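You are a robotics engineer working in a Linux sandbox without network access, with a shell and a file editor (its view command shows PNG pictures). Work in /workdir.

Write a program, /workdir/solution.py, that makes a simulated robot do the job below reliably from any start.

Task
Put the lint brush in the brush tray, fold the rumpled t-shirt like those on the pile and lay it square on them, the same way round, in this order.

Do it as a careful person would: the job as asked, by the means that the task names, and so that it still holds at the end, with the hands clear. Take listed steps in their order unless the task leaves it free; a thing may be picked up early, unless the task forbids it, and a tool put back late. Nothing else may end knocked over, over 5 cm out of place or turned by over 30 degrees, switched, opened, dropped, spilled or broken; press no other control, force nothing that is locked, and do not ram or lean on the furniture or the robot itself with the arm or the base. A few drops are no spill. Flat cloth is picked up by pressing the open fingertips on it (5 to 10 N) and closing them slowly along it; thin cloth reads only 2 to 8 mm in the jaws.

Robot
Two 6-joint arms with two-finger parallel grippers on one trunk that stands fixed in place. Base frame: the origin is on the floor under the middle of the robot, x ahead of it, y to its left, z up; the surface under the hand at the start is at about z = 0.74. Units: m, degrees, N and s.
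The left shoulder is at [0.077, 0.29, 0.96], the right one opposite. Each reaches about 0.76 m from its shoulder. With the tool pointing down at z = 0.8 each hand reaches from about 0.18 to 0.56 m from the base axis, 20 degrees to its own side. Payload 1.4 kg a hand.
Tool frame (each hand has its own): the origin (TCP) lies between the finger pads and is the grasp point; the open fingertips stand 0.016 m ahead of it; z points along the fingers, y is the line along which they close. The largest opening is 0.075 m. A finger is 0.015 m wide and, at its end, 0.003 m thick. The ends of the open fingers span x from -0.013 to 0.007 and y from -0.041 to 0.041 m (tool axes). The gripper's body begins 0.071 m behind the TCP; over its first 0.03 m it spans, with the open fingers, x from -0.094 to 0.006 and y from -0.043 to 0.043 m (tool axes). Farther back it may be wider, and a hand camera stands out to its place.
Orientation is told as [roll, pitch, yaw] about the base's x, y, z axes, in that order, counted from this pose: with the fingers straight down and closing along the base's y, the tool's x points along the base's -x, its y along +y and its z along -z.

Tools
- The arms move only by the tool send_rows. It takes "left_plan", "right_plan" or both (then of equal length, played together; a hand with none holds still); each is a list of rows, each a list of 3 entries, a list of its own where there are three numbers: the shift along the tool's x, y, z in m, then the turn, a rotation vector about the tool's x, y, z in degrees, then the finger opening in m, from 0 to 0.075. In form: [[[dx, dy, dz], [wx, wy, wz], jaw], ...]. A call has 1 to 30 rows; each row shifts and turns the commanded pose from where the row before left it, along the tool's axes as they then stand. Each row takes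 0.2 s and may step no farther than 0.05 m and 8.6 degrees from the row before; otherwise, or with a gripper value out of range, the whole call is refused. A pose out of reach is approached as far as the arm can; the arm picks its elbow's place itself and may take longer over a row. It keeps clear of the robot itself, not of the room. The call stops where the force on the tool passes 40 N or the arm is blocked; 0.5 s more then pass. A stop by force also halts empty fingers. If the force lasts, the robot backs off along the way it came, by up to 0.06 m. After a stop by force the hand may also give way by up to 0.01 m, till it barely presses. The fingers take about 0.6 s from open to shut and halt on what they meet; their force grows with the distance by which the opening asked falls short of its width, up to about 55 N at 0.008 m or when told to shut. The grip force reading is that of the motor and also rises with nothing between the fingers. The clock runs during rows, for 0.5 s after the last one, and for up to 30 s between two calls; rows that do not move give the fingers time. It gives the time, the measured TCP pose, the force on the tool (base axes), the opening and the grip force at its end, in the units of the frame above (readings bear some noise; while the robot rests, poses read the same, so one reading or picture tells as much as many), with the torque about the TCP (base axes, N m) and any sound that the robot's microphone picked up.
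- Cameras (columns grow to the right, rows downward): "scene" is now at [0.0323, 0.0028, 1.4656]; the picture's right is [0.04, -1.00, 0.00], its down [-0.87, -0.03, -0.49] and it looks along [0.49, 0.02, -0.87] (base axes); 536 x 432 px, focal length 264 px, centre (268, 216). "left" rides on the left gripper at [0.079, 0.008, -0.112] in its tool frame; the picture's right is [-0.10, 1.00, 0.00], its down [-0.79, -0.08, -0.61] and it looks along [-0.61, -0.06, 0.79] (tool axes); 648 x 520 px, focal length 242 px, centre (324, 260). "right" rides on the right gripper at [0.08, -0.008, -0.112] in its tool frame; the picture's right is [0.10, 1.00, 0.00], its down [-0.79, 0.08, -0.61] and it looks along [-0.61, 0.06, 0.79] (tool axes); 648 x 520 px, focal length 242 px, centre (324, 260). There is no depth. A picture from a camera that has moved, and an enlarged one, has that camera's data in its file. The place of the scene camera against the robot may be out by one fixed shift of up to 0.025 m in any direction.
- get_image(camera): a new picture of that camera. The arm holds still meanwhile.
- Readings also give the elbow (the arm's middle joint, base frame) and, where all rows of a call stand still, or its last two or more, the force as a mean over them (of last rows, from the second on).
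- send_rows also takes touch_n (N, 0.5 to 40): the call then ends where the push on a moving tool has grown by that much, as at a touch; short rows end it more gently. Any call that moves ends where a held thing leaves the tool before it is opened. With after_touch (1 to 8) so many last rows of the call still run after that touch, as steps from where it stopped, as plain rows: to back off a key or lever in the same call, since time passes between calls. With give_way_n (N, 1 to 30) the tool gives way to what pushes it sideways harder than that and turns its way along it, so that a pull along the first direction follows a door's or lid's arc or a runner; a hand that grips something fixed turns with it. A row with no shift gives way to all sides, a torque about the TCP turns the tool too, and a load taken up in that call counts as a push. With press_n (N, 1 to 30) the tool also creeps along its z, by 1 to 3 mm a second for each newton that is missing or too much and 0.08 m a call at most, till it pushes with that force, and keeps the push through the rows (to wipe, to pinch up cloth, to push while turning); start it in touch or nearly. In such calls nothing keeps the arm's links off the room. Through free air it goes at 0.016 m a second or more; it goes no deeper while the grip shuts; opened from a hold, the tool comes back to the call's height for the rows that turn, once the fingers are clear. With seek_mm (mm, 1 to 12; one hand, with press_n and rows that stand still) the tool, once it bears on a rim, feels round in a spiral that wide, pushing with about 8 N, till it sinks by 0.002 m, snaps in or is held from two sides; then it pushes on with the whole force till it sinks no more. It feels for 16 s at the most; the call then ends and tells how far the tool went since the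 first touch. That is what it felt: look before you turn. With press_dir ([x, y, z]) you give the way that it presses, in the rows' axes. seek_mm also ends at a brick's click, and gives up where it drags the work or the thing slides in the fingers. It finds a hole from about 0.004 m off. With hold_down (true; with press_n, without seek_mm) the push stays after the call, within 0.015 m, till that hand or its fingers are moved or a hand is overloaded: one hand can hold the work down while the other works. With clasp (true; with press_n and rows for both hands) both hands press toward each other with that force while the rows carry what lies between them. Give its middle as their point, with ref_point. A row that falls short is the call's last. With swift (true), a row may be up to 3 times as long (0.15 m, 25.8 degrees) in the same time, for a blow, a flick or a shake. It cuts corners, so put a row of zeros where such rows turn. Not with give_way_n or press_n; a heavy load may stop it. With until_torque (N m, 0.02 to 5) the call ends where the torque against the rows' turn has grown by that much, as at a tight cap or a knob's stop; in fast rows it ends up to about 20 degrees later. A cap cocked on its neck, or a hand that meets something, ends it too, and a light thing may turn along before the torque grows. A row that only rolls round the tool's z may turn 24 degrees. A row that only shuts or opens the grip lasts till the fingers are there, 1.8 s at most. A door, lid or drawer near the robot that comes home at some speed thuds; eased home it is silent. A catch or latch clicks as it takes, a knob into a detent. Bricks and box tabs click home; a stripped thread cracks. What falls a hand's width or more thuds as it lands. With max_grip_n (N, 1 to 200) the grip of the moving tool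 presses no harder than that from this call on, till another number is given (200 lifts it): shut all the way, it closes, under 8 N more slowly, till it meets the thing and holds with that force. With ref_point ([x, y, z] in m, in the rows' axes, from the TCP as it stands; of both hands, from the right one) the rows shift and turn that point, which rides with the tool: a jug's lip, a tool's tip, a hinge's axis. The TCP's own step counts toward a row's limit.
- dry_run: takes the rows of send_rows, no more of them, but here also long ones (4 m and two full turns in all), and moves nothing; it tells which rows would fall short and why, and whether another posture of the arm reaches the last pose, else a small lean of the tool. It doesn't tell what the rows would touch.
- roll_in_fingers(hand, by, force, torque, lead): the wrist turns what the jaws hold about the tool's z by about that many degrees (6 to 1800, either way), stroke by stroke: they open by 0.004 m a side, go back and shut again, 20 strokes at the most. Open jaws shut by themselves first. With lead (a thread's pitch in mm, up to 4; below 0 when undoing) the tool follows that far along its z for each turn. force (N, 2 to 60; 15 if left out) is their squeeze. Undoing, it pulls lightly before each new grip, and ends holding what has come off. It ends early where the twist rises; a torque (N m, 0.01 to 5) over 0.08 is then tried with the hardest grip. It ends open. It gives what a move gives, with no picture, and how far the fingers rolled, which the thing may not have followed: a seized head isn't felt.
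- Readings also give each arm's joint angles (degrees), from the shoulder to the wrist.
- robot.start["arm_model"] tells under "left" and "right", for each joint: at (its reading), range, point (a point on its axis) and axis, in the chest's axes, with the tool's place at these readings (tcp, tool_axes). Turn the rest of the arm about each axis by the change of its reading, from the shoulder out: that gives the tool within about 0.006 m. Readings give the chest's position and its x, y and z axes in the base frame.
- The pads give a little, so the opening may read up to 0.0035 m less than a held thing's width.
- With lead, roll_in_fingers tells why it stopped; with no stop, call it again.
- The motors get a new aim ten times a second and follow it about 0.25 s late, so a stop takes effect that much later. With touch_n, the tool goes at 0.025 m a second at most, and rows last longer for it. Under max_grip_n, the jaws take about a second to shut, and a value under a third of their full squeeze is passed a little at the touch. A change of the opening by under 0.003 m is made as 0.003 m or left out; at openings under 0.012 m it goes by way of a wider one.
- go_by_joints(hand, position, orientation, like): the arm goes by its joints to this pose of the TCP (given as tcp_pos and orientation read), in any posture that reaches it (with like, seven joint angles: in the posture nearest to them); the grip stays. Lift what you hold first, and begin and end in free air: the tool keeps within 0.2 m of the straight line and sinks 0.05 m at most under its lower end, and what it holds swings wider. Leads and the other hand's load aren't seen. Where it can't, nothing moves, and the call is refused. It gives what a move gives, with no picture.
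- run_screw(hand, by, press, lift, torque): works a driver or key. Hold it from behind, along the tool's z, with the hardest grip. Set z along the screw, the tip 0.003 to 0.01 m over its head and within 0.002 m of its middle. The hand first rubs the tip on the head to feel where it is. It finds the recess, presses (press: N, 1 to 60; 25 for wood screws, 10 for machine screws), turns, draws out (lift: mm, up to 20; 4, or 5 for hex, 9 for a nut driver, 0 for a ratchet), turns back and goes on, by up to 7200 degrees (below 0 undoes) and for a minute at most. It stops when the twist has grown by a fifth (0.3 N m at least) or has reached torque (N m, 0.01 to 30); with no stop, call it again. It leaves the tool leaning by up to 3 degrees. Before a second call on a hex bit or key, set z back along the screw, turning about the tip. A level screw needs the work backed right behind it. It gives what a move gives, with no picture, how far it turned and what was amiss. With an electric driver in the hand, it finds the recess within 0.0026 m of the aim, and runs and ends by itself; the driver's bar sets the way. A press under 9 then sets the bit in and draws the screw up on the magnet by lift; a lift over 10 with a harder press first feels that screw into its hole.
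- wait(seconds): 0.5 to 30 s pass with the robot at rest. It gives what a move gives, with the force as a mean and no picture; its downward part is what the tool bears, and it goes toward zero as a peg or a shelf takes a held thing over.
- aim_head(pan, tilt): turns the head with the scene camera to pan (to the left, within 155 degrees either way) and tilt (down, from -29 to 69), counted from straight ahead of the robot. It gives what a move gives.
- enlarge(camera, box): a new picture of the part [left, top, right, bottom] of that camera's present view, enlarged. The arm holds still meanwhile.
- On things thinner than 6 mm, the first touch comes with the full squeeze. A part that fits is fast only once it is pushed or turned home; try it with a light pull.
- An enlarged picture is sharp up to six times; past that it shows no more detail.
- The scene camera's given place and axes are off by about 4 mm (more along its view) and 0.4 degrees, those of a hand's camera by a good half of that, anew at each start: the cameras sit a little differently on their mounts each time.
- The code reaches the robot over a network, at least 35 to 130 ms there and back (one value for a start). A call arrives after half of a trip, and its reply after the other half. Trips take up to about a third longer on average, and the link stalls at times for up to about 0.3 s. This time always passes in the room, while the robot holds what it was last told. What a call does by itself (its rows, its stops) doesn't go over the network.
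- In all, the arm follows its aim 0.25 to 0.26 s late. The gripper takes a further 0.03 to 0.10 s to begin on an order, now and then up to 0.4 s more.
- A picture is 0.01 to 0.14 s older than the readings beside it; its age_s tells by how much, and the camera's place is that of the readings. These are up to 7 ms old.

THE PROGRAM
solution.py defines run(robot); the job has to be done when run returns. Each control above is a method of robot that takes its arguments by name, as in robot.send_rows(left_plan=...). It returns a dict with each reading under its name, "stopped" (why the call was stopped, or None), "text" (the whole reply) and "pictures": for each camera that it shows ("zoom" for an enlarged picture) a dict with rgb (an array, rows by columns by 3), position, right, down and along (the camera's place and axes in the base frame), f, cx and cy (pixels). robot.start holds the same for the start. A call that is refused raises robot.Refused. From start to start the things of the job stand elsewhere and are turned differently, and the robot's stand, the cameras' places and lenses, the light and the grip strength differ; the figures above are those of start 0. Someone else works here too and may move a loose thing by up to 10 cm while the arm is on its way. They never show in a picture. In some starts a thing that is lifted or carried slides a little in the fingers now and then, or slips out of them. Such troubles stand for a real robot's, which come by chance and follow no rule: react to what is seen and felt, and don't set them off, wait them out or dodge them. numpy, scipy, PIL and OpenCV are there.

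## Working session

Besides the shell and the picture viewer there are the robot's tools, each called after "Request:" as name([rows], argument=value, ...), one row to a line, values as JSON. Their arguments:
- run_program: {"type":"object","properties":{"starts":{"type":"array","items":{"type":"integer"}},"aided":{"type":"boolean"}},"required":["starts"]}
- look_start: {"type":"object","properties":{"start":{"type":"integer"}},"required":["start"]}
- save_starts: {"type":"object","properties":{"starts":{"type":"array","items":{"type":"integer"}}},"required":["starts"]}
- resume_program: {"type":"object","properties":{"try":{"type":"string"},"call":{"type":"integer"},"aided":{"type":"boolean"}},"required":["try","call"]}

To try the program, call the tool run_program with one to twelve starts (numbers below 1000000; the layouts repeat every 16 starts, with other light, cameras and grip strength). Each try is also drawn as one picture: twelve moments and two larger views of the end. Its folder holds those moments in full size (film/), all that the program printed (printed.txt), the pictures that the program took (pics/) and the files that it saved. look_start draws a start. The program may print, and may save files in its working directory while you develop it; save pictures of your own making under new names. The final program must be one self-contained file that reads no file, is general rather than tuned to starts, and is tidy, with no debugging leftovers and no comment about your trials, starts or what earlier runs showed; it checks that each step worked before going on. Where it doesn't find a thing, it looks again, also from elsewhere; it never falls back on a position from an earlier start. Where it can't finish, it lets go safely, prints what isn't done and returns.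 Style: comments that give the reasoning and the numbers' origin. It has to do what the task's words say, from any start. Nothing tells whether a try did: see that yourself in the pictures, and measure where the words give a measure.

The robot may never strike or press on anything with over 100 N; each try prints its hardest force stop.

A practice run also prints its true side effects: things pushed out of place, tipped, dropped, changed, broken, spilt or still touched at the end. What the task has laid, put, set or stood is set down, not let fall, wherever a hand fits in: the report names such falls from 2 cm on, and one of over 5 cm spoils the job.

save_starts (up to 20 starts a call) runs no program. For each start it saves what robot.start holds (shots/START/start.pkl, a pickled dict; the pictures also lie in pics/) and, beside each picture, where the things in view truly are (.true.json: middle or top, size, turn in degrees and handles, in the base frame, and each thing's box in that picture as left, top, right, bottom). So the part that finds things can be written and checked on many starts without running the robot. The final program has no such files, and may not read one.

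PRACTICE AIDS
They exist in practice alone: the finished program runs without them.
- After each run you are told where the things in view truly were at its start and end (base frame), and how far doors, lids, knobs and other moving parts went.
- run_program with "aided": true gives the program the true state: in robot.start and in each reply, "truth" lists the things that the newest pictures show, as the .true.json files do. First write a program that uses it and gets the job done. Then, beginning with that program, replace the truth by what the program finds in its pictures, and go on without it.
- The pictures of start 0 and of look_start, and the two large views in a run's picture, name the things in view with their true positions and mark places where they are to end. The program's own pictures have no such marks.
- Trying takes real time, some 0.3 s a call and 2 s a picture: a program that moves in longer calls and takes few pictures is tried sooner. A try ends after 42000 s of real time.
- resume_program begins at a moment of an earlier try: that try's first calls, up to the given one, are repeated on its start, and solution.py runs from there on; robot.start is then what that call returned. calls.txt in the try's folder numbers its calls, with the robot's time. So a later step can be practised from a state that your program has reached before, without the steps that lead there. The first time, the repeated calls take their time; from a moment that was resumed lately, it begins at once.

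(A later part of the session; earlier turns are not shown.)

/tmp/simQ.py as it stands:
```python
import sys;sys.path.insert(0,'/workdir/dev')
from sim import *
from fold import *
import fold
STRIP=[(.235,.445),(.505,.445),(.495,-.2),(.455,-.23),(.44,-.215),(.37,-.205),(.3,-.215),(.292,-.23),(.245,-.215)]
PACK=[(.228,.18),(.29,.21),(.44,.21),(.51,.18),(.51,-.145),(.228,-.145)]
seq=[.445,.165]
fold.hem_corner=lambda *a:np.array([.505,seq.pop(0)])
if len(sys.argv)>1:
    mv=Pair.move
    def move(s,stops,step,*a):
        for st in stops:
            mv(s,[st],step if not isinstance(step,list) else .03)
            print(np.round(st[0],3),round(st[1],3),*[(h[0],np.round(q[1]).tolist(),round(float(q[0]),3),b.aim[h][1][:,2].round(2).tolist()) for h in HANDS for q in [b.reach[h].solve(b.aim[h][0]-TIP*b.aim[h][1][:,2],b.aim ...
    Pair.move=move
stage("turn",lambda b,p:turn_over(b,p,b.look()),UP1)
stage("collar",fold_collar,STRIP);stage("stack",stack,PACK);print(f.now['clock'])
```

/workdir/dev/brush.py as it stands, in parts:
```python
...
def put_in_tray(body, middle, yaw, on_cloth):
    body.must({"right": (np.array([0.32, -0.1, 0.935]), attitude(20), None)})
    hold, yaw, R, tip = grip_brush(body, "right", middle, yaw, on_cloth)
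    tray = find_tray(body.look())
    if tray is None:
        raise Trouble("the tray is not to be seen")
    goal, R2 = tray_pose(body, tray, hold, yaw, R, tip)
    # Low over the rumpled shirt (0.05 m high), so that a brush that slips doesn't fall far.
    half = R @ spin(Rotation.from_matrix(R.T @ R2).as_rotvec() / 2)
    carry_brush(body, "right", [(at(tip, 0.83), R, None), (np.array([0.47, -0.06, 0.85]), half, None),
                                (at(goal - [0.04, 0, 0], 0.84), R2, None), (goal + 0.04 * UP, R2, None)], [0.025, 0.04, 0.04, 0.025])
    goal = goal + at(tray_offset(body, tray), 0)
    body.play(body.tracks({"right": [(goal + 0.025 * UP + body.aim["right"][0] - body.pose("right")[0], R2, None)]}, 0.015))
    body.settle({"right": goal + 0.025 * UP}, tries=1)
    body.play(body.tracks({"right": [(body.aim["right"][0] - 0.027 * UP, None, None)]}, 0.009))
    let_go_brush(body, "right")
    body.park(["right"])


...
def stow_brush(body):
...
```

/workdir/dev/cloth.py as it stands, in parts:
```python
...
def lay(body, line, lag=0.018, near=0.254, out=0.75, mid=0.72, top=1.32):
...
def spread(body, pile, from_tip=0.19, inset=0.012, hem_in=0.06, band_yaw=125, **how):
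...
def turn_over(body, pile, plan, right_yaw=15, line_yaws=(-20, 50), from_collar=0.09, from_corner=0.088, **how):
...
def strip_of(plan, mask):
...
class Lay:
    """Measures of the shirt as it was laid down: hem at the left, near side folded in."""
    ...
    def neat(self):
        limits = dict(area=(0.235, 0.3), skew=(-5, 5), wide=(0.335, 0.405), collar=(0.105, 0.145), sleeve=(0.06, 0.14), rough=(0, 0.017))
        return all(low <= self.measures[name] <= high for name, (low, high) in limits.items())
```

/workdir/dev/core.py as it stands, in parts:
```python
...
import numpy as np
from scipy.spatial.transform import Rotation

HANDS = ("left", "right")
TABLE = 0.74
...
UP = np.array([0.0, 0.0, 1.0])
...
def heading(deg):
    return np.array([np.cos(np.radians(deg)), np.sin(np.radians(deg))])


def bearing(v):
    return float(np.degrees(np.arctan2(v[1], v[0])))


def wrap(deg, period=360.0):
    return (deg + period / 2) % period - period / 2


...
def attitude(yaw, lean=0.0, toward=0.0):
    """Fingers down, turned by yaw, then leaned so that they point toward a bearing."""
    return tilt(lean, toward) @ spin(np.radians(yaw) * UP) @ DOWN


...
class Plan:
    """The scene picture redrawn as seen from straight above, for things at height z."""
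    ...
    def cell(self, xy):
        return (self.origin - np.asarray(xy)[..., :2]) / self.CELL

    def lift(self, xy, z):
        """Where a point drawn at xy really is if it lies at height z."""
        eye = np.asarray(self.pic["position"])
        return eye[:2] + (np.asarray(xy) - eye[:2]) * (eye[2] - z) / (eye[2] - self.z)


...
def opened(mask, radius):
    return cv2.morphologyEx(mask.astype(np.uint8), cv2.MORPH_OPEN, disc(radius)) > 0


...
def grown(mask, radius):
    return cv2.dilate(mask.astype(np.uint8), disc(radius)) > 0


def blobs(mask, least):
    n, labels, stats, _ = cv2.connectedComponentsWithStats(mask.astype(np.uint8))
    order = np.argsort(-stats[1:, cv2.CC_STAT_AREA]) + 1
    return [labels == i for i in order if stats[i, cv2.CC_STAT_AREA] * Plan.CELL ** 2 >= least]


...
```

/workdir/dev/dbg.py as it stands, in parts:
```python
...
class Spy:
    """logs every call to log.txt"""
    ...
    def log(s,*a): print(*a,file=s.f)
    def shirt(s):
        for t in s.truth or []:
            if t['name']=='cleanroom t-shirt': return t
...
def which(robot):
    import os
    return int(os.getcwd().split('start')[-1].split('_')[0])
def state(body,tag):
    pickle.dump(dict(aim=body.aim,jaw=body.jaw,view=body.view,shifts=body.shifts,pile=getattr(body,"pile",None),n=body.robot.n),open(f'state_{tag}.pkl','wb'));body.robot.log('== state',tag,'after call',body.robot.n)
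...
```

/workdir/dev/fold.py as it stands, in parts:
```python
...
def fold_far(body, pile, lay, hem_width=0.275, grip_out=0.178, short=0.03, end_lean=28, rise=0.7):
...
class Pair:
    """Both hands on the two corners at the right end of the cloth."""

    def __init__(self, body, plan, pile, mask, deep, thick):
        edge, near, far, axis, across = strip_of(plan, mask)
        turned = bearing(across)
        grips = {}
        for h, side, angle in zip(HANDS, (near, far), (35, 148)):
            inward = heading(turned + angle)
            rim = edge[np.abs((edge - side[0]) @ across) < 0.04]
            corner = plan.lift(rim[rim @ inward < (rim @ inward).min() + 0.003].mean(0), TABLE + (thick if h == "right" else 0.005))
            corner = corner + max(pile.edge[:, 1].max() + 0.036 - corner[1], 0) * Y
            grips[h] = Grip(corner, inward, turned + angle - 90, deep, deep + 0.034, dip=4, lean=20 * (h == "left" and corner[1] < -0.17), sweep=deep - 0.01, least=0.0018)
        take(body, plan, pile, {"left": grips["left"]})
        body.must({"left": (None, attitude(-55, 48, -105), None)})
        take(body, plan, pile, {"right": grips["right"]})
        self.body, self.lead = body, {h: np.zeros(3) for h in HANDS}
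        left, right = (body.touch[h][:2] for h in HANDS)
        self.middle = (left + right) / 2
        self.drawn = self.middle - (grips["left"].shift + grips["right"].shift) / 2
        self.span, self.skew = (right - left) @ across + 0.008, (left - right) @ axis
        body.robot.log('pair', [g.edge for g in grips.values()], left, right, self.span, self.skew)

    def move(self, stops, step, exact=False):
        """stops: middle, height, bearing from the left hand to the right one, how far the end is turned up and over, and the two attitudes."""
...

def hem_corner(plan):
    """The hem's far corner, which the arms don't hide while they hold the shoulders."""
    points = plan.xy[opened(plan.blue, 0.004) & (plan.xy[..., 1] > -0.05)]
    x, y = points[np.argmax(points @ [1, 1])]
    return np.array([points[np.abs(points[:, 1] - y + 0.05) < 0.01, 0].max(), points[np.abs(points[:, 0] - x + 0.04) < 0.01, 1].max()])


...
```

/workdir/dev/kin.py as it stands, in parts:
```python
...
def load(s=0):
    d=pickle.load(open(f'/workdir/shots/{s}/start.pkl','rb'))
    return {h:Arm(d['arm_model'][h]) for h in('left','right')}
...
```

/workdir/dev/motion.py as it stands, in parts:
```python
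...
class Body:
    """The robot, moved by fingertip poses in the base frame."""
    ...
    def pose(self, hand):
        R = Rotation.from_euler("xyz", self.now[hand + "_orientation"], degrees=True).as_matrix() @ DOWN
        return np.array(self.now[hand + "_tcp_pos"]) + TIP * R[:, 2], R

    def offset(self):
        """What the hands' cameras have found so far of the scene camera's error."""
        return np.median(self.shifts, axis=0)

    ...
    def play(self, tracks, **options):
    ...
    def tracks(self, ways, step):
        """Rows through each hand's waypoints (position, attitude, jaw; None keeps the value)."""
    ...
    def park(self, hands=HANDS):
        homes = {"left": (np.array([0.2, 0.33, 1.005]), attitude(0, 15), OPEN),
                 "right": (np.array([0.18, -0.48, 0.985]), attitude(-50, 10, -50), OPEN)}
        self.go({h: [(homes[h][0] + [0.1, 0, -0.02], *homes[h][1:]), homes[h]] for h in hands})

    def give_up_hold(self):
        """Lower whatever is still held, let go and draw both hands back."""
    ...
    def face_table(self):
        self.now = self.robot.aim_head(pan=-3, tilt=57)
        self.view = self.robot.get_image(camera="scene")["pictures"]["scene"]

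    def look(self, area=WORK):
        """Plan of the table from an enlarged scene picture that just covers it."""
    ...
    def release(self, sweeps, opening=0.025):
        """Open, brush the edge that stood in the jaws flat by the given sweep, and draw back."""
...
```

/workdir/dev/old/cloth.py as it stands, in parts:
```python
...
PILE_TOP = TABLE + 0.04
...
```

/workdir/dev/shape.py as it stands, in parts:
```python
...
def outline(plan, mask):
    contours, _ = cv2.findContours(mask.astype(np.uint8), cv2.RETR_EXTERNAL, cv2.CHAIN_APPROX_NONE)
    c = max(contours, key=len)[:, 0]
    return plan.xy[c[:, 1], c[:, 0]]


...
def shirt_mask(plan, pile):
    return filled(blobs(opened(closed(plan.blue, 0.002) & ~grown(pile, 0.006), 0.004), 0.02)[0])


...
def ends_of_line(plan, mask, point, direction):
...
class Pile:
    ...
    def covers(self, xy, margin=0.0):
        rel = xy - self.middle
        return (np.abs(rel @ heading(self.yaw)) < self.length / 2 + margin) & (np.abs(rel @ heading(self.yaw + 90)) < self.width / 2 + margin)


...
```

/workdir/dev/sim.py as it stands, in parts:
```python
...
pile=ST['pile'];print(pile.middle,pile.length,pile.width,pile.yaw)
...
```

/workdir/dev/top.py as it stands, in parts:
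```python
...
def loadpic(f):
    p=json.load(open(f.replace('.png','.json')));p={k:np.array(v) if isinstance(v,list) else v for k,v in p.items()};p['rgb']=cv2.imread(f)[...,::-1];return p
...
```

View /workdir/view/a.png

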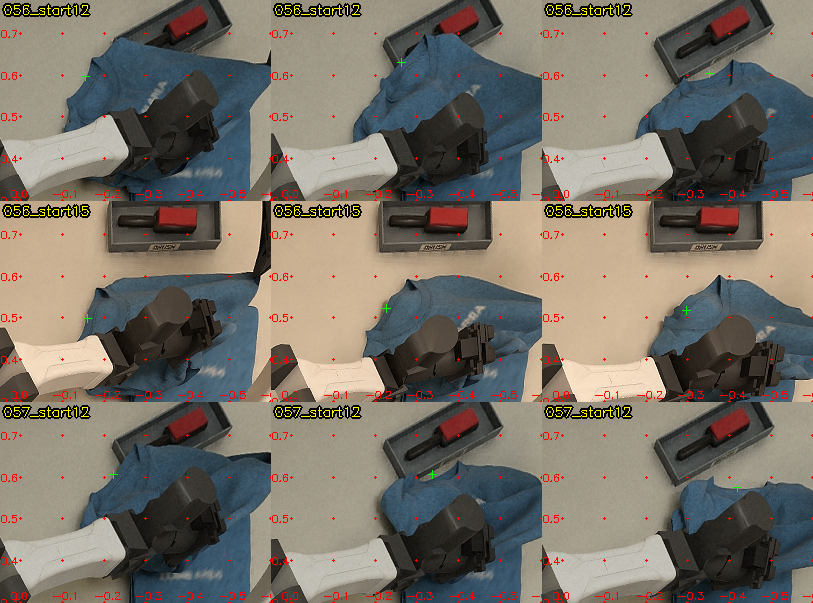

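```bash
cd /workdir; python3 - <<'E'
s=open('dev/fold.py').read()
s=s.replace('''    def __init__(self, body, plan, pile, mask, deep, thick):
        edge, near, far, axis, across = strip_of(plan, mask)
''','''    def __init__(self, body, plan, pile, strip, deep, thick):
        edge, near, far, axis, across = strip
''').replace("            corner = corner + max(","            corner = corner + 0.005 * axis\n            corner = corner + max(").replace("deep, deep + 0.034, dip=4","deep, 2 * deep + 0.016, dip=4").replace("sweep=deep - 0.01, least=0.0018","sweep=0.008, least=0.0018")
a=s.index('def hem_corner')
s=s[:a]+'''def hem_end(plan):
    """Where the hem's far half lies, which the arms don't hide while they hold the shoulders."""
    points = plan.xy[opened(plan.blue, 0.004) & (plan.xy[..., 1] > -0.05)]
    x = points[np.argmax(points @ [1, 1]), 0]
    return points[np.abs(points[:, 0] - x + 0.04) < 0.01, 1].max()


def fold_collar(body, pile, end=0.2, size=0.372, height=0.1):
    plan = body.look()
    mask = shirt_mask(plan, pile.mask)
    edge, near, far = strip_of(plan, mask)[:3]
    axis, turned = near[1], bearing(near[1]) - 90
    hem = ends_of_line(plan, mask, (near[0] + far[0]) / 2, axis)[1]
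    pair = Pair(body, plan, pile, (edge, near, far, axis, heading(turned)), 0.015, 0.012)
    length, tips = (hem - pair.drawn) @ axis - 0.01, pair.drawn @ axis - (edge @ axis).min() + 0.01
    body.robot.log('strip', round(turned, 1), 'length', length, 'tips', tips)
    beyond_hem = 2 * (size - tips) - length + 0.025

    def go(stops, step, exact=False):
        pair.move([(pair.middle + (y - pair.middle[1]) * axis, TABLE + z, turned, *rest) for y, z, *rest in stops], step, exact)

    turn = max(end - beyond_hem - length + 0.07, -0.4)
    go([(pair.middle[1] - 0.03, 0.11, 30, (-55, 50, -95), (58, 5, 20)), (turn, 0.2, 50, (-55, 64, -80), (58, 10, 0))], 0.03, True)
    end = hem[1] + hem_end(body.look()) - hem_end(plan) + body.offset()[1] + beyond_hem
    body.robot.log('top', round(turn, 3), 'end', round(end, 3), beyond_hem)
    go([(turn + 0.1, 0.175, 90, (-45, 55, -75), (58, 5, 0)), (turn + 0.21, height + 0.025, 135, (-15, 40, -65), (55, 5, 20))], 0.03)
    go([(-0.07, height, 150, (35, 28, -60), (45, 8, 30))], 0.03, True)
    body.look()
    go([(0.0, height, 160, (52, 22, -50), (5, 12, 35)), (end - 0.07, height, 160, (62, 18, -45), (-50, 25, 45))], 0.03)
    body.look()
    go([(end - 0.003, 0.04, 180, (66, 16, -45), (-55, 30, 50))], 0.02, True)
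    body.play(body.tracks({h: [(body.aim[h][0] - 0.024 * UP, None, None)] for h in HANDS}, 0.013))
    body.release({"left": 0.024 * heading(turned + 150), "right": 0.028 * heading(turned + 35)})
    body.park()


def find_tail(plan, pile, shape, front, turn):
    """Where the middle of the towed packet's far end lies. shape: its outline from that point, as it lay at the start."""
    edge = outline(plan, blobs(opened(plan.blue, 0.004), 0.01)[0])
    row, col = np.round(plan.cell(edge)).astype(int).T
    table = ~plan.blue & (plan.light > 0.6)
    edge = edge[grown(table, 0.008)[row, col] & ((edge - front) @ heading(turn + 90) > 0.2) & (edge[:, 0] > 0.47) & ~pile.covers(plan.lift(edge, PILE_TOP), 0.012)]
    if len(edge) < 40:
        return None
    tree = cKDTree(shape)

    def misfit(pose):
        rel = edge[::3] - pose[:2]
        gap = tree.query(np.c_[rel @ heading(pose[2]), rel @ heading(pose[2] + 90)])[0]
        return np.r_[gap, 0.0006 * (pose[2] - turn)]

    length = -shape[:, 1].min() - 0.06
    fits = [least_squares(misfit, [*(front + length * heading(turn + 90 + lag)), turn + lag], x_scale=[1, 1, 300], loss="cauchy", f_scale=0.005) for lag in (-8, 4, 16)]
    return min(fits, key=lambda fit: fit.cost).x[:2]


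def stack(body, pile):
    plan = body.look()
    plan = Plan(plan.pic, TABLE + 0.012, plan.area)
    mask = shirt_mask(plan, pile.mask)
    edge, near, far, axis, across = strip = strip_of(plan, mask)
    centre = (near[0] + far[0]) / 2
    neck = ends_of_line(plan, mask, centre, axis)[1]
    shape = (edge - neck) @ np.c_[across, axis]
    pair = Pair(body, plan, pile, strip, 0.02, 0.025)
    up, aside = (edge - pair.drawn) @ axis, (pair.drawn - centre) @ across
    body.robot.log('packet', round(bearing(across), 1), 'wide', (far[0] - near[0]) @ across, np.ptp(edge @ across), 'up', up.min(), up.max(), 'aside', aside, 'neck', neck)
    end = pile.middle + body.offset() - (up.min() + up.max()) / 2 * X
    end[0] = max(end[0] - 0.004, 0.212)
    last = wrap(pile.yaw, 180) - 90

    def go(stops, step, exact=False):
        pair.move([(end + [x, y] + aside * heading(turn), z, turn, 0, *attitudes) for x, y, z, turn, *attitudes in stops], step, exact)

    def lag(turn, guess):
        front = (body.pose("left")[0] + body.pose("right")[0])[:2] / 2 - aside * heading(turn) - body.offset()
        now = body.look((0.3, 0.8, -0.62, 0.1))
        tail = find_tail(Plan(now.pic, TABLE + 0.018, now.area), pile, shape, front, turn)
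        body.robot.log('tail', front + body.offset(), tail is not None and (tail + body.offset(), bearing(tail - front) - 90 - turn))
        return guess if tail is None else np.clip(bearing(tail - front) - 90 - turn, -10, 16)

    def lead(behind):
        return -0.29 * np.sin(np.radians(4 + behind))

    go([(pair.middle[0] - end[0], pair.middle[1] - end[1] - 0.05, 0.83, 0, (-55, 48, -100), (55, 5, 0)), (0.2, 0.13, 0.85, 0, (-55, 50, -85), (52, 12, 0)),
        (0.212, 0.045, 0.855, -10, (-62, 56, -75), (45, 12, 0)), (0.19, -0.015, 0.86, -28, (-72, 60, -78), (28, 8, -20)), (0.135, -0.05, 0.865, -48, (-85, 60, -82), (8, 5, -30))], 0.03)
    behind = lag(-48, 4)
    go([(0.082, lead(behind) - 0.018, 0.875, -68, (-102, 56, -90), (-12, 0, 0))], 0.025)
    behind = lag(-68, behind)
    go([(0.04, lead(behind), 0.88, -86, (-120, 46, -102), (-28, 0, 0))], 0.02)
    body.look((0.3, 0.8, -0.62, 0.1))
    go([(0.028, 0, 0.875, last, (-130, 40, -115), (-32, 0, 0)), (0, 0, 0.82, last, (-136, 36, -135), (-32, 0, 0))], 0.015, True)
    body.play(body.tracks({h: [(body.aim[h][0] - 0.022 * UP, None, None)] for h in HANDS}, 0.013))
    body.release({"left": 0.02 * heading(100), "right": 0.02 * heading(-125)})
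    body.go({"left": (np.array([0.3, -0.08, 0.95]), attitude(-80), None), "right": (np.array([0.25, -0.54, 0.96]), attitude(-30), None)})
    body.park()
'''
open('dev/fold.py','w').write(s)
s=open('dev/core.py').read()
s=s.replace("from scipy.spatial.transform","from scipy.optimize import least_squares\nfrom scipy.spatial import cKDTree\nfrom scipy.spatial.transform",1)
open('dev/core.py','w').write(s)
s=open('/tmp/simQ.py').read()
s=s.replace("fold.hem_corner=lambda *a:np.array([.505,seq.pop(0)])","fold.hem_end=lambda *a:seq.pop(0)\nfold.find_tail=lambda pl,p,sh,front,turn:front+.29*heading(turn+90+14)")
open('/tmp/simQ.py','w').write(s)
E
cat > /tmp/ft.py <<'E'
import sys,glob,re,pickle,time;sys.path.insert(0,'/workdir/dev')
from fold import *
from top import loadpic
def P(f,z,area=WORK):
    p=loadpic(f);p['position']=p['position']+[.004,.001,-.013];return Plan(p,z,area)
for r,turns in (('055_start4',{3:-47,4:-67}),('056_start12',{1:-54,2:-68}),('056_start15',{1:-54,2:-68}),('057_start12',{1:-54,2:-68})):
    d='/workdir/runs/'+r;t=open(d+'/log.txt').read();m=re.search('^packet ',t,re.M);st=pickle.load(open(d+'/state_done.pkl','rb'));pile=st['pile'];off=np.median(st['shifts'],axis=0)
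    k0=len(re.findall(r'#\d+ enlarge',t[:m.start()]));z=sorted(glob.glob(d+'/pics/*zoom.png'));N=[eval(n) for n in re.findall(r'neck (\[.*?\])',t[m.start():])];n0=eval(re.findall(r'neck (\[.*?\])',t[:m.start()])[-1])
    plan=P(z[k0-1],.752);mask=shirt_mask(plan,pile.mask);edge,near,far,axis,across=strip_of(plan,mask);neck=ends_of_line(plan,mask,(near[0]+far[0])/2,axis)[1];shape=(edge-neck)@np.c_[across,axis]
    print(r,'off',off.round(3),'start',(neck+off-n0[:2]).round(3),end=' ')
    for k,turn in turns.items():
        seg=t[m.start():].split('enlarge')[k];front=np.mean([eval(re.findall('  '+h+r' (\[.*?\])',seg)[-1])[:2] for h in 'lr'],axis=0)-off;t0=time.time()
        tail=find_tail(P(z[k0+k],.758,(.3,.8,-.62,.1)),pile,shape,front,turn);print(turn,tail is not None and (tail+off-N[k][:2]).round(3),round(time.time()-t0,1),end=' ')
    print()
E
python3 /tmp/ft.py; python3 /tmp/simQ.py
```

```text
055_start4 off [-0.003  0.003] start [-0.02  -0.004] -47 [-0.008  0.002] 0.0 -67 [ 0.003 -0.003] 0.0 
056_start12 off [-0.    -0.004] start [-0.021 -0.004] -54 [-0.003 -0.041] 0.0 -68 [-0.014  0.014] 0.0 
056_start15 off [-0.009 -0.004] start [-0.009 -0.002] -54 [ 0.022 -0.177] 0.0 -68 [ 0.063 -0.105] 0.0 
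057_start12 off [-0.    -0.004] start [-0.03  0.03] -54 [-0.021  0.037] 0.0 -68 [-0.014  0.008] 0.1 
[ 0.35925879 -0.40008081] 0.35367617797851564 0.28262661743164064 0.4373640716075897
-- turn from call 1
-- collar from call 22
CLOSE call 39 -0.006 Lrail-Rupper 8 [[0.27, -0.39, 0.94], [0.49, -0.39, 0.95]]
CLOSE call 40 -0.006 Lrail-Rupper 0 [[0.27, -0.39, 0.94], [0.49, -0.39, 0.95]]
CLOSE call 41 -0.017 Lrail-Rupper 4 [[0.27, -0.29, 0.93], [0.49, -0.3, 0.92]]
UNREACH call 43 right 29 [0.468 0.682 0.839] -0.289 [ -7.  81. 111.] 0.81
CLOSE call 43 -0.296 left fore-wall 29 [[0.26, 0.71, 0.86], [0.47, 0.68, 0.84]]
UNREACH call 44 right 6 [0.468 0.749 0.783] -0.358 [ -6.  81. 111.] 0.87
CLOSE call 44 -0.344 left rail2-wall 6 [[0.25, 0.77, 0.79], [0.47, 0.75, 0.78]]
UNREACH call 45 right 1 [0.468 0.749 0.759] -0.362 [ -7.  81. 111.] 0.88
CLOSE call 45 -0.344 left rail2-wall 1 [[0.25, 0.77, 0.77], [0.47, 0.75, 0.76]]
UNREACH call 46 right 8 [0.463 0.718 0.832] -0.322 [ -6.  82. 111.] 0.84
CLOSE call 46 -0.356 left rail2-wall 4 [[0.23, 0.79, 0.77], [0.49, 0.76, 0.76]]
UNREACH call 47 right 6 [0.415 0.416 0.865] -0.025 [ -8.  86. 110.] 0.54
CLOSE call 47 -0.328 left rail2-wall 0 [[0.23, 0.77, 0.86], [0.46, 0.68, 0.84]]
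-- stack from call 49
CLOSE call 66 0.002 Lrail-Rupper 17 [[0.26, -0.35, 0.87], [0.42, -0.53, 0.88]]
CLOSE call 67 -0.005 Lrail-Rupper 4 [[0.25, -0.38, 0.88], [0.34, -0.61, 0.89]]
CLOSE call 68 0.001 Lrail-Rupper 0 [[0.25, -0.38, 0.88], [0.32, -0.61, 0.89]]
CLOSE call 69 0.014 Lrail-Rupper 0 [[0.24, -0.35, 0.88], [0.26, -0.59, 0.89]]
CLOSE call 71 0.01 left platform 1 [[0.22, -0.27, 0.81], [0.21, -0.51, 0.81]]
CLOSE call 72 0.01 left platform 3 [[0.21, -0.25, 0.81], [0.2, -0.53, 0.82]]
145.0
```

```bash
cd /workdir; sed -i 's/seq=\[.445,.165\]/seq=[.165,.445]/' /tmp/simQ.py; python3 - <<'E'
s=open('dev/fold.py').read()
s=s.replace("end = hem[1] + hem_end(body.look()) - hem_end(plan) + body.offset()[1] + beyond_hem","end = np.clip(hem[1] + hem_end(body.look()) - hem_end(plan) + body.offset()[1] + beyond_hem, end - 0.05, end + 0.05)")
s=s.replace("((edge - front) @ heading(turn + 90) > 0.2) & (edge[:, 0] > 0.47)","(np.linalg.norm(edge - front - 0.12 * heading(turn), axis=1) > 0.22) & (edge[:, 0] > 0.42)")
s=s.replace("""        return np.r_[gap, 0.0006 * (pose[2] - turn)]

    length = -shape[:, 1].min() - 0.06
    fits = [least_squares(misfit, [*(front + length * heading(turn + 90 + lag)), turn + lag], x_scale=[1, 1, 300], loss="cauchy", f_scale=0.005) for lag in (-8, 4, 16)]
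""","""        towed = pose[:2] - front
        return np.r_[0.006 * np.arctan(gap / 0.006), 0.5 * (np.linalg.norm(towed) - length), 0.001 * wrap(bearing(towed) - 90 - pose[2])]

    length = -shape[:, 1].min() - 0.035
    fits = [least_squares(misfit, [*(front + length * heading(turn + 90 + lag)), turn + lag], x_scale=[1, 1, 300]) for lag in range(-10, 25, 5)]
""")
open('dev/fold.py','w').write(s)
E
python3 /tmp/ft.py; python3 /tmp/simQ.py | grep -v Rupper
```

```text
055_start4 off [-0.003  0.003] start [-0.02  -0.004] -47 [-0.002  0.006] 0.1 -67 [ 0.005 -0.003] 0.1 
056_start12 off [-0.    -0.004] start [-0.021 -0.004] -54 [-0.084  0.062] 0.1 -68 [-0.016  0.014] 0.1 
056_start15 off [-0.009 -0.004] start [-0.009 -0.002] -54 [ 0.014 -0.017] 0.1 -68 [-0.021  0.043] 0.1 
057_start12 off [-0.    -0.004] start [-0.03  0.03] -54 [-0.014  0.027] 0.1 -68 False 0.0 
[ 0.35925879 -0.40008081] 0.35367617797851564 0.28262661743164064 0.4373640716075897
-- turn from call 1
-- collar from call 22
-- stack from call 48
CLOSE call 70 0.01 left platform 1 [[0.22, -0.27, 0.81], [0.21, -0.51, 0.81]]
CLOSE call 71 0.01 left platform 3 [[0.21, -0.25, 0.81], [0.2, -0.53, 0.82]]
138.4
```

```bash
cd /workdir; python3 - <<'E'
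s=open('dev/brush.py').read()
s=s.replace("""(np.array([0.47, -0.06, 0.85]), half, None),
                                (at(goal - [0.04, 0, 0], 0.84), R2, None), (goal + 0.04 * UP, R2, None)]""","""(np.array([0.47, -0.06, 0.835]), half, None),
                                (at(goal - [0.07, 0, 0], 0.825), R2, None), (goal + 0.035 * UP, R2, None)]""")
open('dev/brush.py','w').write(s)
E
grep -h -A1 -B3 "^tray" runs/056*/log.txt | grep "^      r" | cut -c1-70; cat > solution.py <<'E'
import sys;sys.path.insert(0,'/workdir/dev')
from fold import *
import dbg,traceback,fold
def run(robot):
    robot=dbg.Spy(robot);b=Body(robot)
    try:
        b.face_table();b.park();stow_brush(b);pile=b.pile=Pile(b.look());dbg.state(b,'brush')
        spread(b,pile)
        for n in range(5):
            dbg.state(b,f'down{n}');plan=b.look();lay=Lay(plan,pile);robot.log('lay',lay.face_up,lay.neat(),{k:round(float(v),3) for k,v in lay.measures.items()})
            if n and n%2==0 and not lay.face_up and (lay.measures['sleeve']>.06 and .09<lay.measures['collar']<.17 or n==4): break
            turn_over(b,pile,plan)
        fold_far(b,pile,lay);dbg.state(b,'strip')
        fold_collar(b,pile,height=(.1,.13)[dbg.which(robot)%2]);dbg.state(b,'packet');b.look((0.18, 0.6, -0.22, 0.28))
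        plan=b.look();plan=Plan(plan.pic,TABLE+.012,plan.area);mask=shirt_mask(plan,pile.mask);edge,near,far,axis,across=strip_of(plan,mask)
        d=(ends_of_line(plan,mask,(near[0]+far[0])/2,axis)[1]+b.offset()-robot.shirt()['neck'][:2])@across;robot.log('collar off centre',d)
        fold.find_tail=lambda plan,pile,shape,front,turn:robot.shirt()['neck'][:2]+d*heading(turn)-b.offset()
        stack(b,pile);dbg.state(b,'done')
    except Exception as e: print(repr(e),traceback.format_exc().split('\n')[-6:-3]);b.give_up_hold()
    b.look();b.look((.16,.62,-.6,-.2))
E
```

```text
      r [0.6676, -0.3274, 0.8304] [33.2, -3.2, -61.6] F [-2.0, 0.2, 0.
      r [0.6667, -0.3521, 0.8292] [33.6, -2.7, -69.4] F [-12.9, 2.7, -
      r [0.7161, -0.2998, 0.8334] [36.0, -0.5, -88.0] F [-17.5, 1.0, 0
      r [0.697, -0.3726, 0.8347] [46.9, -7.0, -61.5] F [-16.4, 4.3, 0.
      r [0.7, -0.2824, 0.8285] [32.1, 0.2, -89.0] F [-16.9, 1.2, 0.0] 
```

Request:
run_program(starts=[18,19,20,21,22,23], aided=true)

```text
start 18: the program ran to its end; ended at 362 s after 213 calls; force stops 0; side effects: none; picture: runs/058_start18/film.png
truly, at the start (base frame, m): lint brush middle [0.332, 0.304, 0.752], turned -35.0 degrees; brush tray top [0.738, -0.373, 0.744], turned -80.0 degrees; cleanroom t-shirt middle [0.451, -0.041, 0.754], its own corners (two of the hem, then the upper outer ends) [[0.212, 0.164, 0.742], [0.201, -0.19, 0.764], [0.577, -0.237, 0.743], [0.594, 0.231, 0.747]], the middle of its top edge [0.597, -0.049, 0.77], 44% lying open; folded cleanroom t-shirt middle [0.367, -0.396, 0.769], turned -89.0 degrees; folded cleanroom t-shirt middle [0.385, -0.403, 0.749], turned -91.0 degrees
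truly, at the end (base frame, m): lint brush middle [0.738, -0.377, 0.756], turned -83.0 degrees; brush tray top [0.737, -0.373, 0.744], turned -80.0 degrees; cleanroom t-shirt middle [0.327, -0.387, 0.792], its own corners (two of the hem, then the upper outer ends) [[0.46, -0.343, 0.789], [0.458, -0.441, 0.789], [0.305, -0.408, 0.783], [0.401, -0.438, 0.81]], the middle of its top edge [0.5, -0.427, 0.781], 27% lying open; folded cleanroom t-shirt middle [0.367, -0.396, 0.769], turned -89.0 degrees; folded cleanroom t-shirt middle [0.385, -0.403, 0.749], turned -91.0 degrees

start 19: the program ran to its end; ended at 366 s after 214 calls; force stops 0; side effects: none; picture: runs/058_start19/film.png
truly, at the start (base frame, m): lint brush middle [0.41, 0.292, 0.752], turned 5.0 degrees; cleanroom t-shirt middle [0.451, -0.041, 0.754], its own corners (two of the hem, then the upper outer ends) [[0.212, 0.164, 0.742], [0.201, -0.19, 0.764], [0.577, -0.237, 0.743], [0.594, 0.231, 0.747]], the middle of its top edge [0.597, -0.049, 0.77], 44% lying open; folded cleanroom t-shirt middle [0.367, -0.396, 0.769], turned -89.0 degrees; folded cleanroom t-shirt middle [0.385, -0.403, 0.749], turned -91.0 degrees; brush tray middle [0.685, -0.365, 0.752], turned -86.0 degrees
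truly, at the end (base frame, m): lint brush middle [0.685, -0.328, 0.767], turned -80.0 degrees; brush tray top [0.685, -0.365, 0.744], turned -86.0 degrees; cleanroom t-shirt middle [0.324, -0.393, 0.794], its own corners (two of the hem, then the upper outer ends) [[0.436, -0.293, 0.785], [0.486, -0.433, 0.789], [0.322, -0.412, 0.784], [0.385, -0.388, 0.79]], the middle of its top edge [0.497, -0.414, 0.787], 27% lying open; folded cleanroom t-shirt middle [0.367, -0.396, 0.769], turned -89.0 degrees; folded cleanroom t-shirt middle [0.385, -0.403, 0.749], turned -91.0 degrees

start 20: the program ran to its end; ended at 186 s after 112 calls; force stops 0; side effects: lint brush was dropped, not set down; lint brush was let fall 6 cm into its place; picture: runs/058_start20/film.png
truly, at the start (base frame, m): lint brush middle [0.328, 0.245, 0.752], turned -20.0 degrees; cleanroom t-shirt middle [0.451, -0.041, 0.754], its own corners (two of the hem, then the upper outer ends) [[0.212, 0.164, 0.742], [0.201, -0.19, 0.764], [0.577, -0.237, 0.743], [0.594, 0.231, 0.747]], the middle of its top edge [0.597, -0.049, 0.77], 44% lying open; folded cleanroom t-shirt middle [0.367, -0.396, 0.769], turned -89.0 degrees; folded cleanroom t-shirt middle [0.385, -0.403, 0.749], turned -91.0 degrees
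truly, at the end (base frame, m): lint brush middle [0.445, 0.049, 0.76], turned -6.0 degrees; brush tray top [0.735, -0.345, 0.744], turned -103.0 degrees; cleanroom t-shirt middle [0.451, -0.041, 0.753], its own corners (two of the hem, then the upper outer ends) [[0.211, 0.165, 0.742], [0.201, -0.19, 0.764], [0.577, -0.237, 0.743], [0.594, 0.232, 0.747]], the middle of its top edge [0.598, -0.05, 0.769], 45% lying open; folded cleanroom t-shirt middle [0.367, -0.396, 0.769], turned -89.0 degrees; folded cleanroom t-shirt middle [0.385, -0.403, 0.749], turned -91.0 degrees
Brush: stopped in row 11 (right hand): the held thing left the tool; the commanded pose is now the measured one
Brush: the fingers missed the brush's handle
Brush: the fingers missed the brush's handle
Brush: the fingers missed the brush's handle
Brush: the fingers missed the brush's handle
Brush: the fingers missed the brush's handle
Brush: the fingers missed the brush's handle
Trouble('the brush is not in its tray') ["    b.face_table();b.park();stow_brush(b);pile=b.pile=Pile(b.look());dbg.state(b,'brush')", '                            ~~~~~~~~~~^^^', '  File "/workdir/dev/brush.py", line 155, in stow_brush']

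start 21: the program ran to its end; ended at 366 s after 222 calls; force stops 0; side effects: none; picture: runs/058_start21/film.png
truly, at the start (base frame, m): lint brush middle [0.399, 0.276, 0.752], turned 18.0 degrees; brush tray top [0.754, -0.31, 0.744], turned -79.0 degrees; cleanroom t-shirt middle [0.451, -0.041, 0.754], its own corners (two of the hem, then the upper outer ends) [[0.212, 0.164, 0.742], [0.201, -0.19, 0.764], [0.577, -0.237, 0.743], [0.594, 0.231, 0.747]], the middle of its top edge [0.597, -0.049, 0.77], 44% lying open; folded cleanroom t-shirt middle [0.367, -0.396, 0.769], turned -89.0 degrees; folded cleanroom t-shirt middle [0.385, -0.403, 0.749], turned -91.0 degrees
truly, at the end (base frame, m): lint brush middle [0.769, -0.296, 0.756], turned -76.0 degrees; brush tray top [0.751, -0.31, 0.744], turned -78.0 degrees; cleanroom t-shirt middle [0.317, -0.417, 0.796], its own corners (two of the hem, then the upper outer ends) [[0.455, -0.402, 0.783], [0.406, -0.424, 0.786], [0.26, -0.42, 0.786], [0.381, -0.414, 0.804]], the middle of its top edge [0.519, -0.441, 0.781], 28% lying open; folded cleanroom t-shirt middle [0.366, -0.396, 0.769], turned -89.0 degrees; folded cleanroom t-shirt middle [0.384, -0.402, 0.749], turned -92.0 degrees

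start 22: the program ran to its end; ended at 385 s after 234 calls; force stops 0; side effects: none; picture: runs/058_start22/film.png
truly, at the start (base frame, m): lint brush middle [0.502, 0.333, 0.752], turned 4.0 degrees; cleanroom t-shirt middle [0.451, -0.041, 0.754], its own corners (two of the hem, then the upper outer ends) [[0.212, 0.164, 0.742], [0.201, -0.19, 0.764], [0.577, -0.237, 0.743], [0.594, 0.231, 0.747]], the middle of its top edge [0.597, -0.049, 0.77], 44% lying open; folded cleanroom t-shirt middle [0.366, -0.396, 0.769], turned -89.0 degrees; folded cleanroom t-shirt middle [0.384, -0.403, 0.749], turned -92.0 degrees
truly, at the end (base frame, m): lint brush middle [0.71, -0.339, 0.756], turned -69.0 degrees; brush tray top [0.71, -0.352, 0.744], turned -71.0 degrees; cleanroom t-shirt middle [0.324, -0.38, 0.795], its own corners (two of the hem, then the upper outer ends) [[0.371, -0.295, 0.784], [0.452, -0.385, 0.791], [0.317, -0.401, 0.802], [0.425, -0.367, 0.784]], the middle of its top edge [0.505, -0.396, 0.781], 26% lying open; folded cleanroom t-shirt middle [0.366, -0.396, 0.769], turned -89.0 degrees; folded cleanroom t-shirt middle [0.384, -0.403, 0.749], turned -92.0 degrees

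start 23: the program ran to its end; ended at 386 s after 234 calls; force stops 0; side effects: none; picture: runs/058_start23/film.png
truly, at the start (base frame, m): lint brush middle [0.441, 0.303, 0.752], turned -21.0 degrees; brush tray top [0.677, -0.358, 0.744], turned -80.0 degrees; cleanroom t-shirt middle [0.451, -0.041, 0.754], its own corners (two of the hem, then the upper outer ends) [[0.212, 0.164, 0.742], [0.201, -0.19, 0.764], [0.577, -0.237, 0.743], [0.594, 0.231, 0.747]], the middle of its top edge [0.597, -0.049, 0.77], 44% lying open; folded cleanroom t-shirt middle [0.367, -0.396, 0.769], turned -89.0 degrees; folded cleanroom t-shirt middle [0.385, -0.403, 0.749], turned -91.0 degrees
truly, at the end (base frame, m): lint brush middle [0.67, -0.346, 0.756], turned -85.0 degrees; brush tray top [0.677, -0.358, 0.744], turned -80.0 degrees; cleanroom t-shirt middle [0.32, -0.381, 0.796], its own corners (two of the hem, then the upper outer ends) [[0.408, -0.283, 0.787], [0.461, -0.395, 0.8], [0.331, -0.414, 0.791], [0.43, -0.377, 0.79]], the middle of its top edge [0.496, -0.398, 0.788], 26% lying open; folded cleanroom t-shirt middle [0.367, -0.397, 0.769], turned -90.0 degrees; folded cleanroom t-shirt middle [0.385, -0.403, 0.749], turned -91.0 degrees
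```

```bash
cd /workdir; ls; ls dev; wc -l dev/*.py; cat solution.py
```

```text
dev
pics
runs
shots
solution.py
start0
view
__pycache__
base.py
brush.py
c.py
clear.py
cloth.py
core.py
dbg.py
fake.py
fin.py
fold.py
j.py
kin.py
lays.py
lg.sh
m.py
mont.py
motion.py
old
planD.py
planP.py
planQ.py
planR.py
planU.py
probe2.pkl
probe_data.pkl
seq.py
shape.py
sights.py
sim.py
sp.py
st.py
stage.py
t1.py
top.py
tow.py
v.py
z.py
zs.py
    79 dev/base.py
   155 dev/brush.py
    11 dev/c.py
    27 dev/clear.py
   165 dev/cloth.py
   261 dev/core.py
    34 dev/dbg.py
    34 dev/fake.py
    19 dev/fin.py
   177 dev/fold.py
     4 dev/j.py
    46 dev/kin.py
    11 dev/lays.py
     5 dev/m.py
    17 dev/mont.py
   255 dev/motion.py
    81 dev/planD.py
   180 dev/planP.py
   107 dev/planQ.py
    42 dev/planR.py
    38 dev/planU.py
    19 dev/seq.py
   145 dev/shape.py
    38 dev/sights.py
    33 dev/sim.py
    14 dev/sp.py
    18 dev/st.py
    16 dev/stage.py
    18 dev/t1.py
    23 dev/top.py
    14 dev/tow.py
    10 dev/v.py
     9 dev/z.py
     6 dev/zs.py
  2111 total
import sys;sys.path.insert(0,'/workdir/dev')
from fold import *
import dbg,traceback,fold
def run(robot):
    robot=dbg.Spy(robot);b=Body(robot)
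    try:
        b.face_table();b.park();stow_brush(b);pile=b.pile=Pile(b.look());dbg.state(b,'brush')
        spread(b,pile)
        for n in range(5):
            dbg.state(b,f'down{n}');plan=b.look();lay=Lay(plan,pile);robot.log('lay',lay.face_up,lay.neat(),{k:round(float(v),3) for k,v in lay.measures.items()})
            if n and n%2==0 and not lay.face_up and (lay.measures['sleeve']>.06 and .09<lay.measures['collar']<.17 or n==4): break
            turn_over(b,pile,plan)
        fold_far(b,pile,lay);dbg.state(b,'strip')
        fold_collar(b,pile,height=(.1,.13)[dbg.which(robot)%2]);dbg.state(b,'packet');b.look((0.18, 0.6, -0.22, 0.28))
        plan=b.look();plan=Plan(plan.pic,TABLE+.012,plan.area);mask=shirt_mask(plan,pile.mask);edge,near,far,axis,across=strip_of(plan,mask)
        d=(ends_of_line(plan,mask,(near[0]+far[0])/2,axis)[1]+b.offset()-robot.shirt()['neck'][:2])@across;robot.log('collar off centre',d)
        fold.find_tail=lambda plan,pile,shape,front,turn:robot.shirt()['neck'][:2]+d*heading(turn)-b.offset()
        stack(b,pile);dbg.state(b,'done')
    except Exception as e: print(repr(e),traceback.format_exc().split('\n')[-6:-3]);b.give_up_hold()
    b.look();b.look((.16,.62,-.6,-.2))
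```

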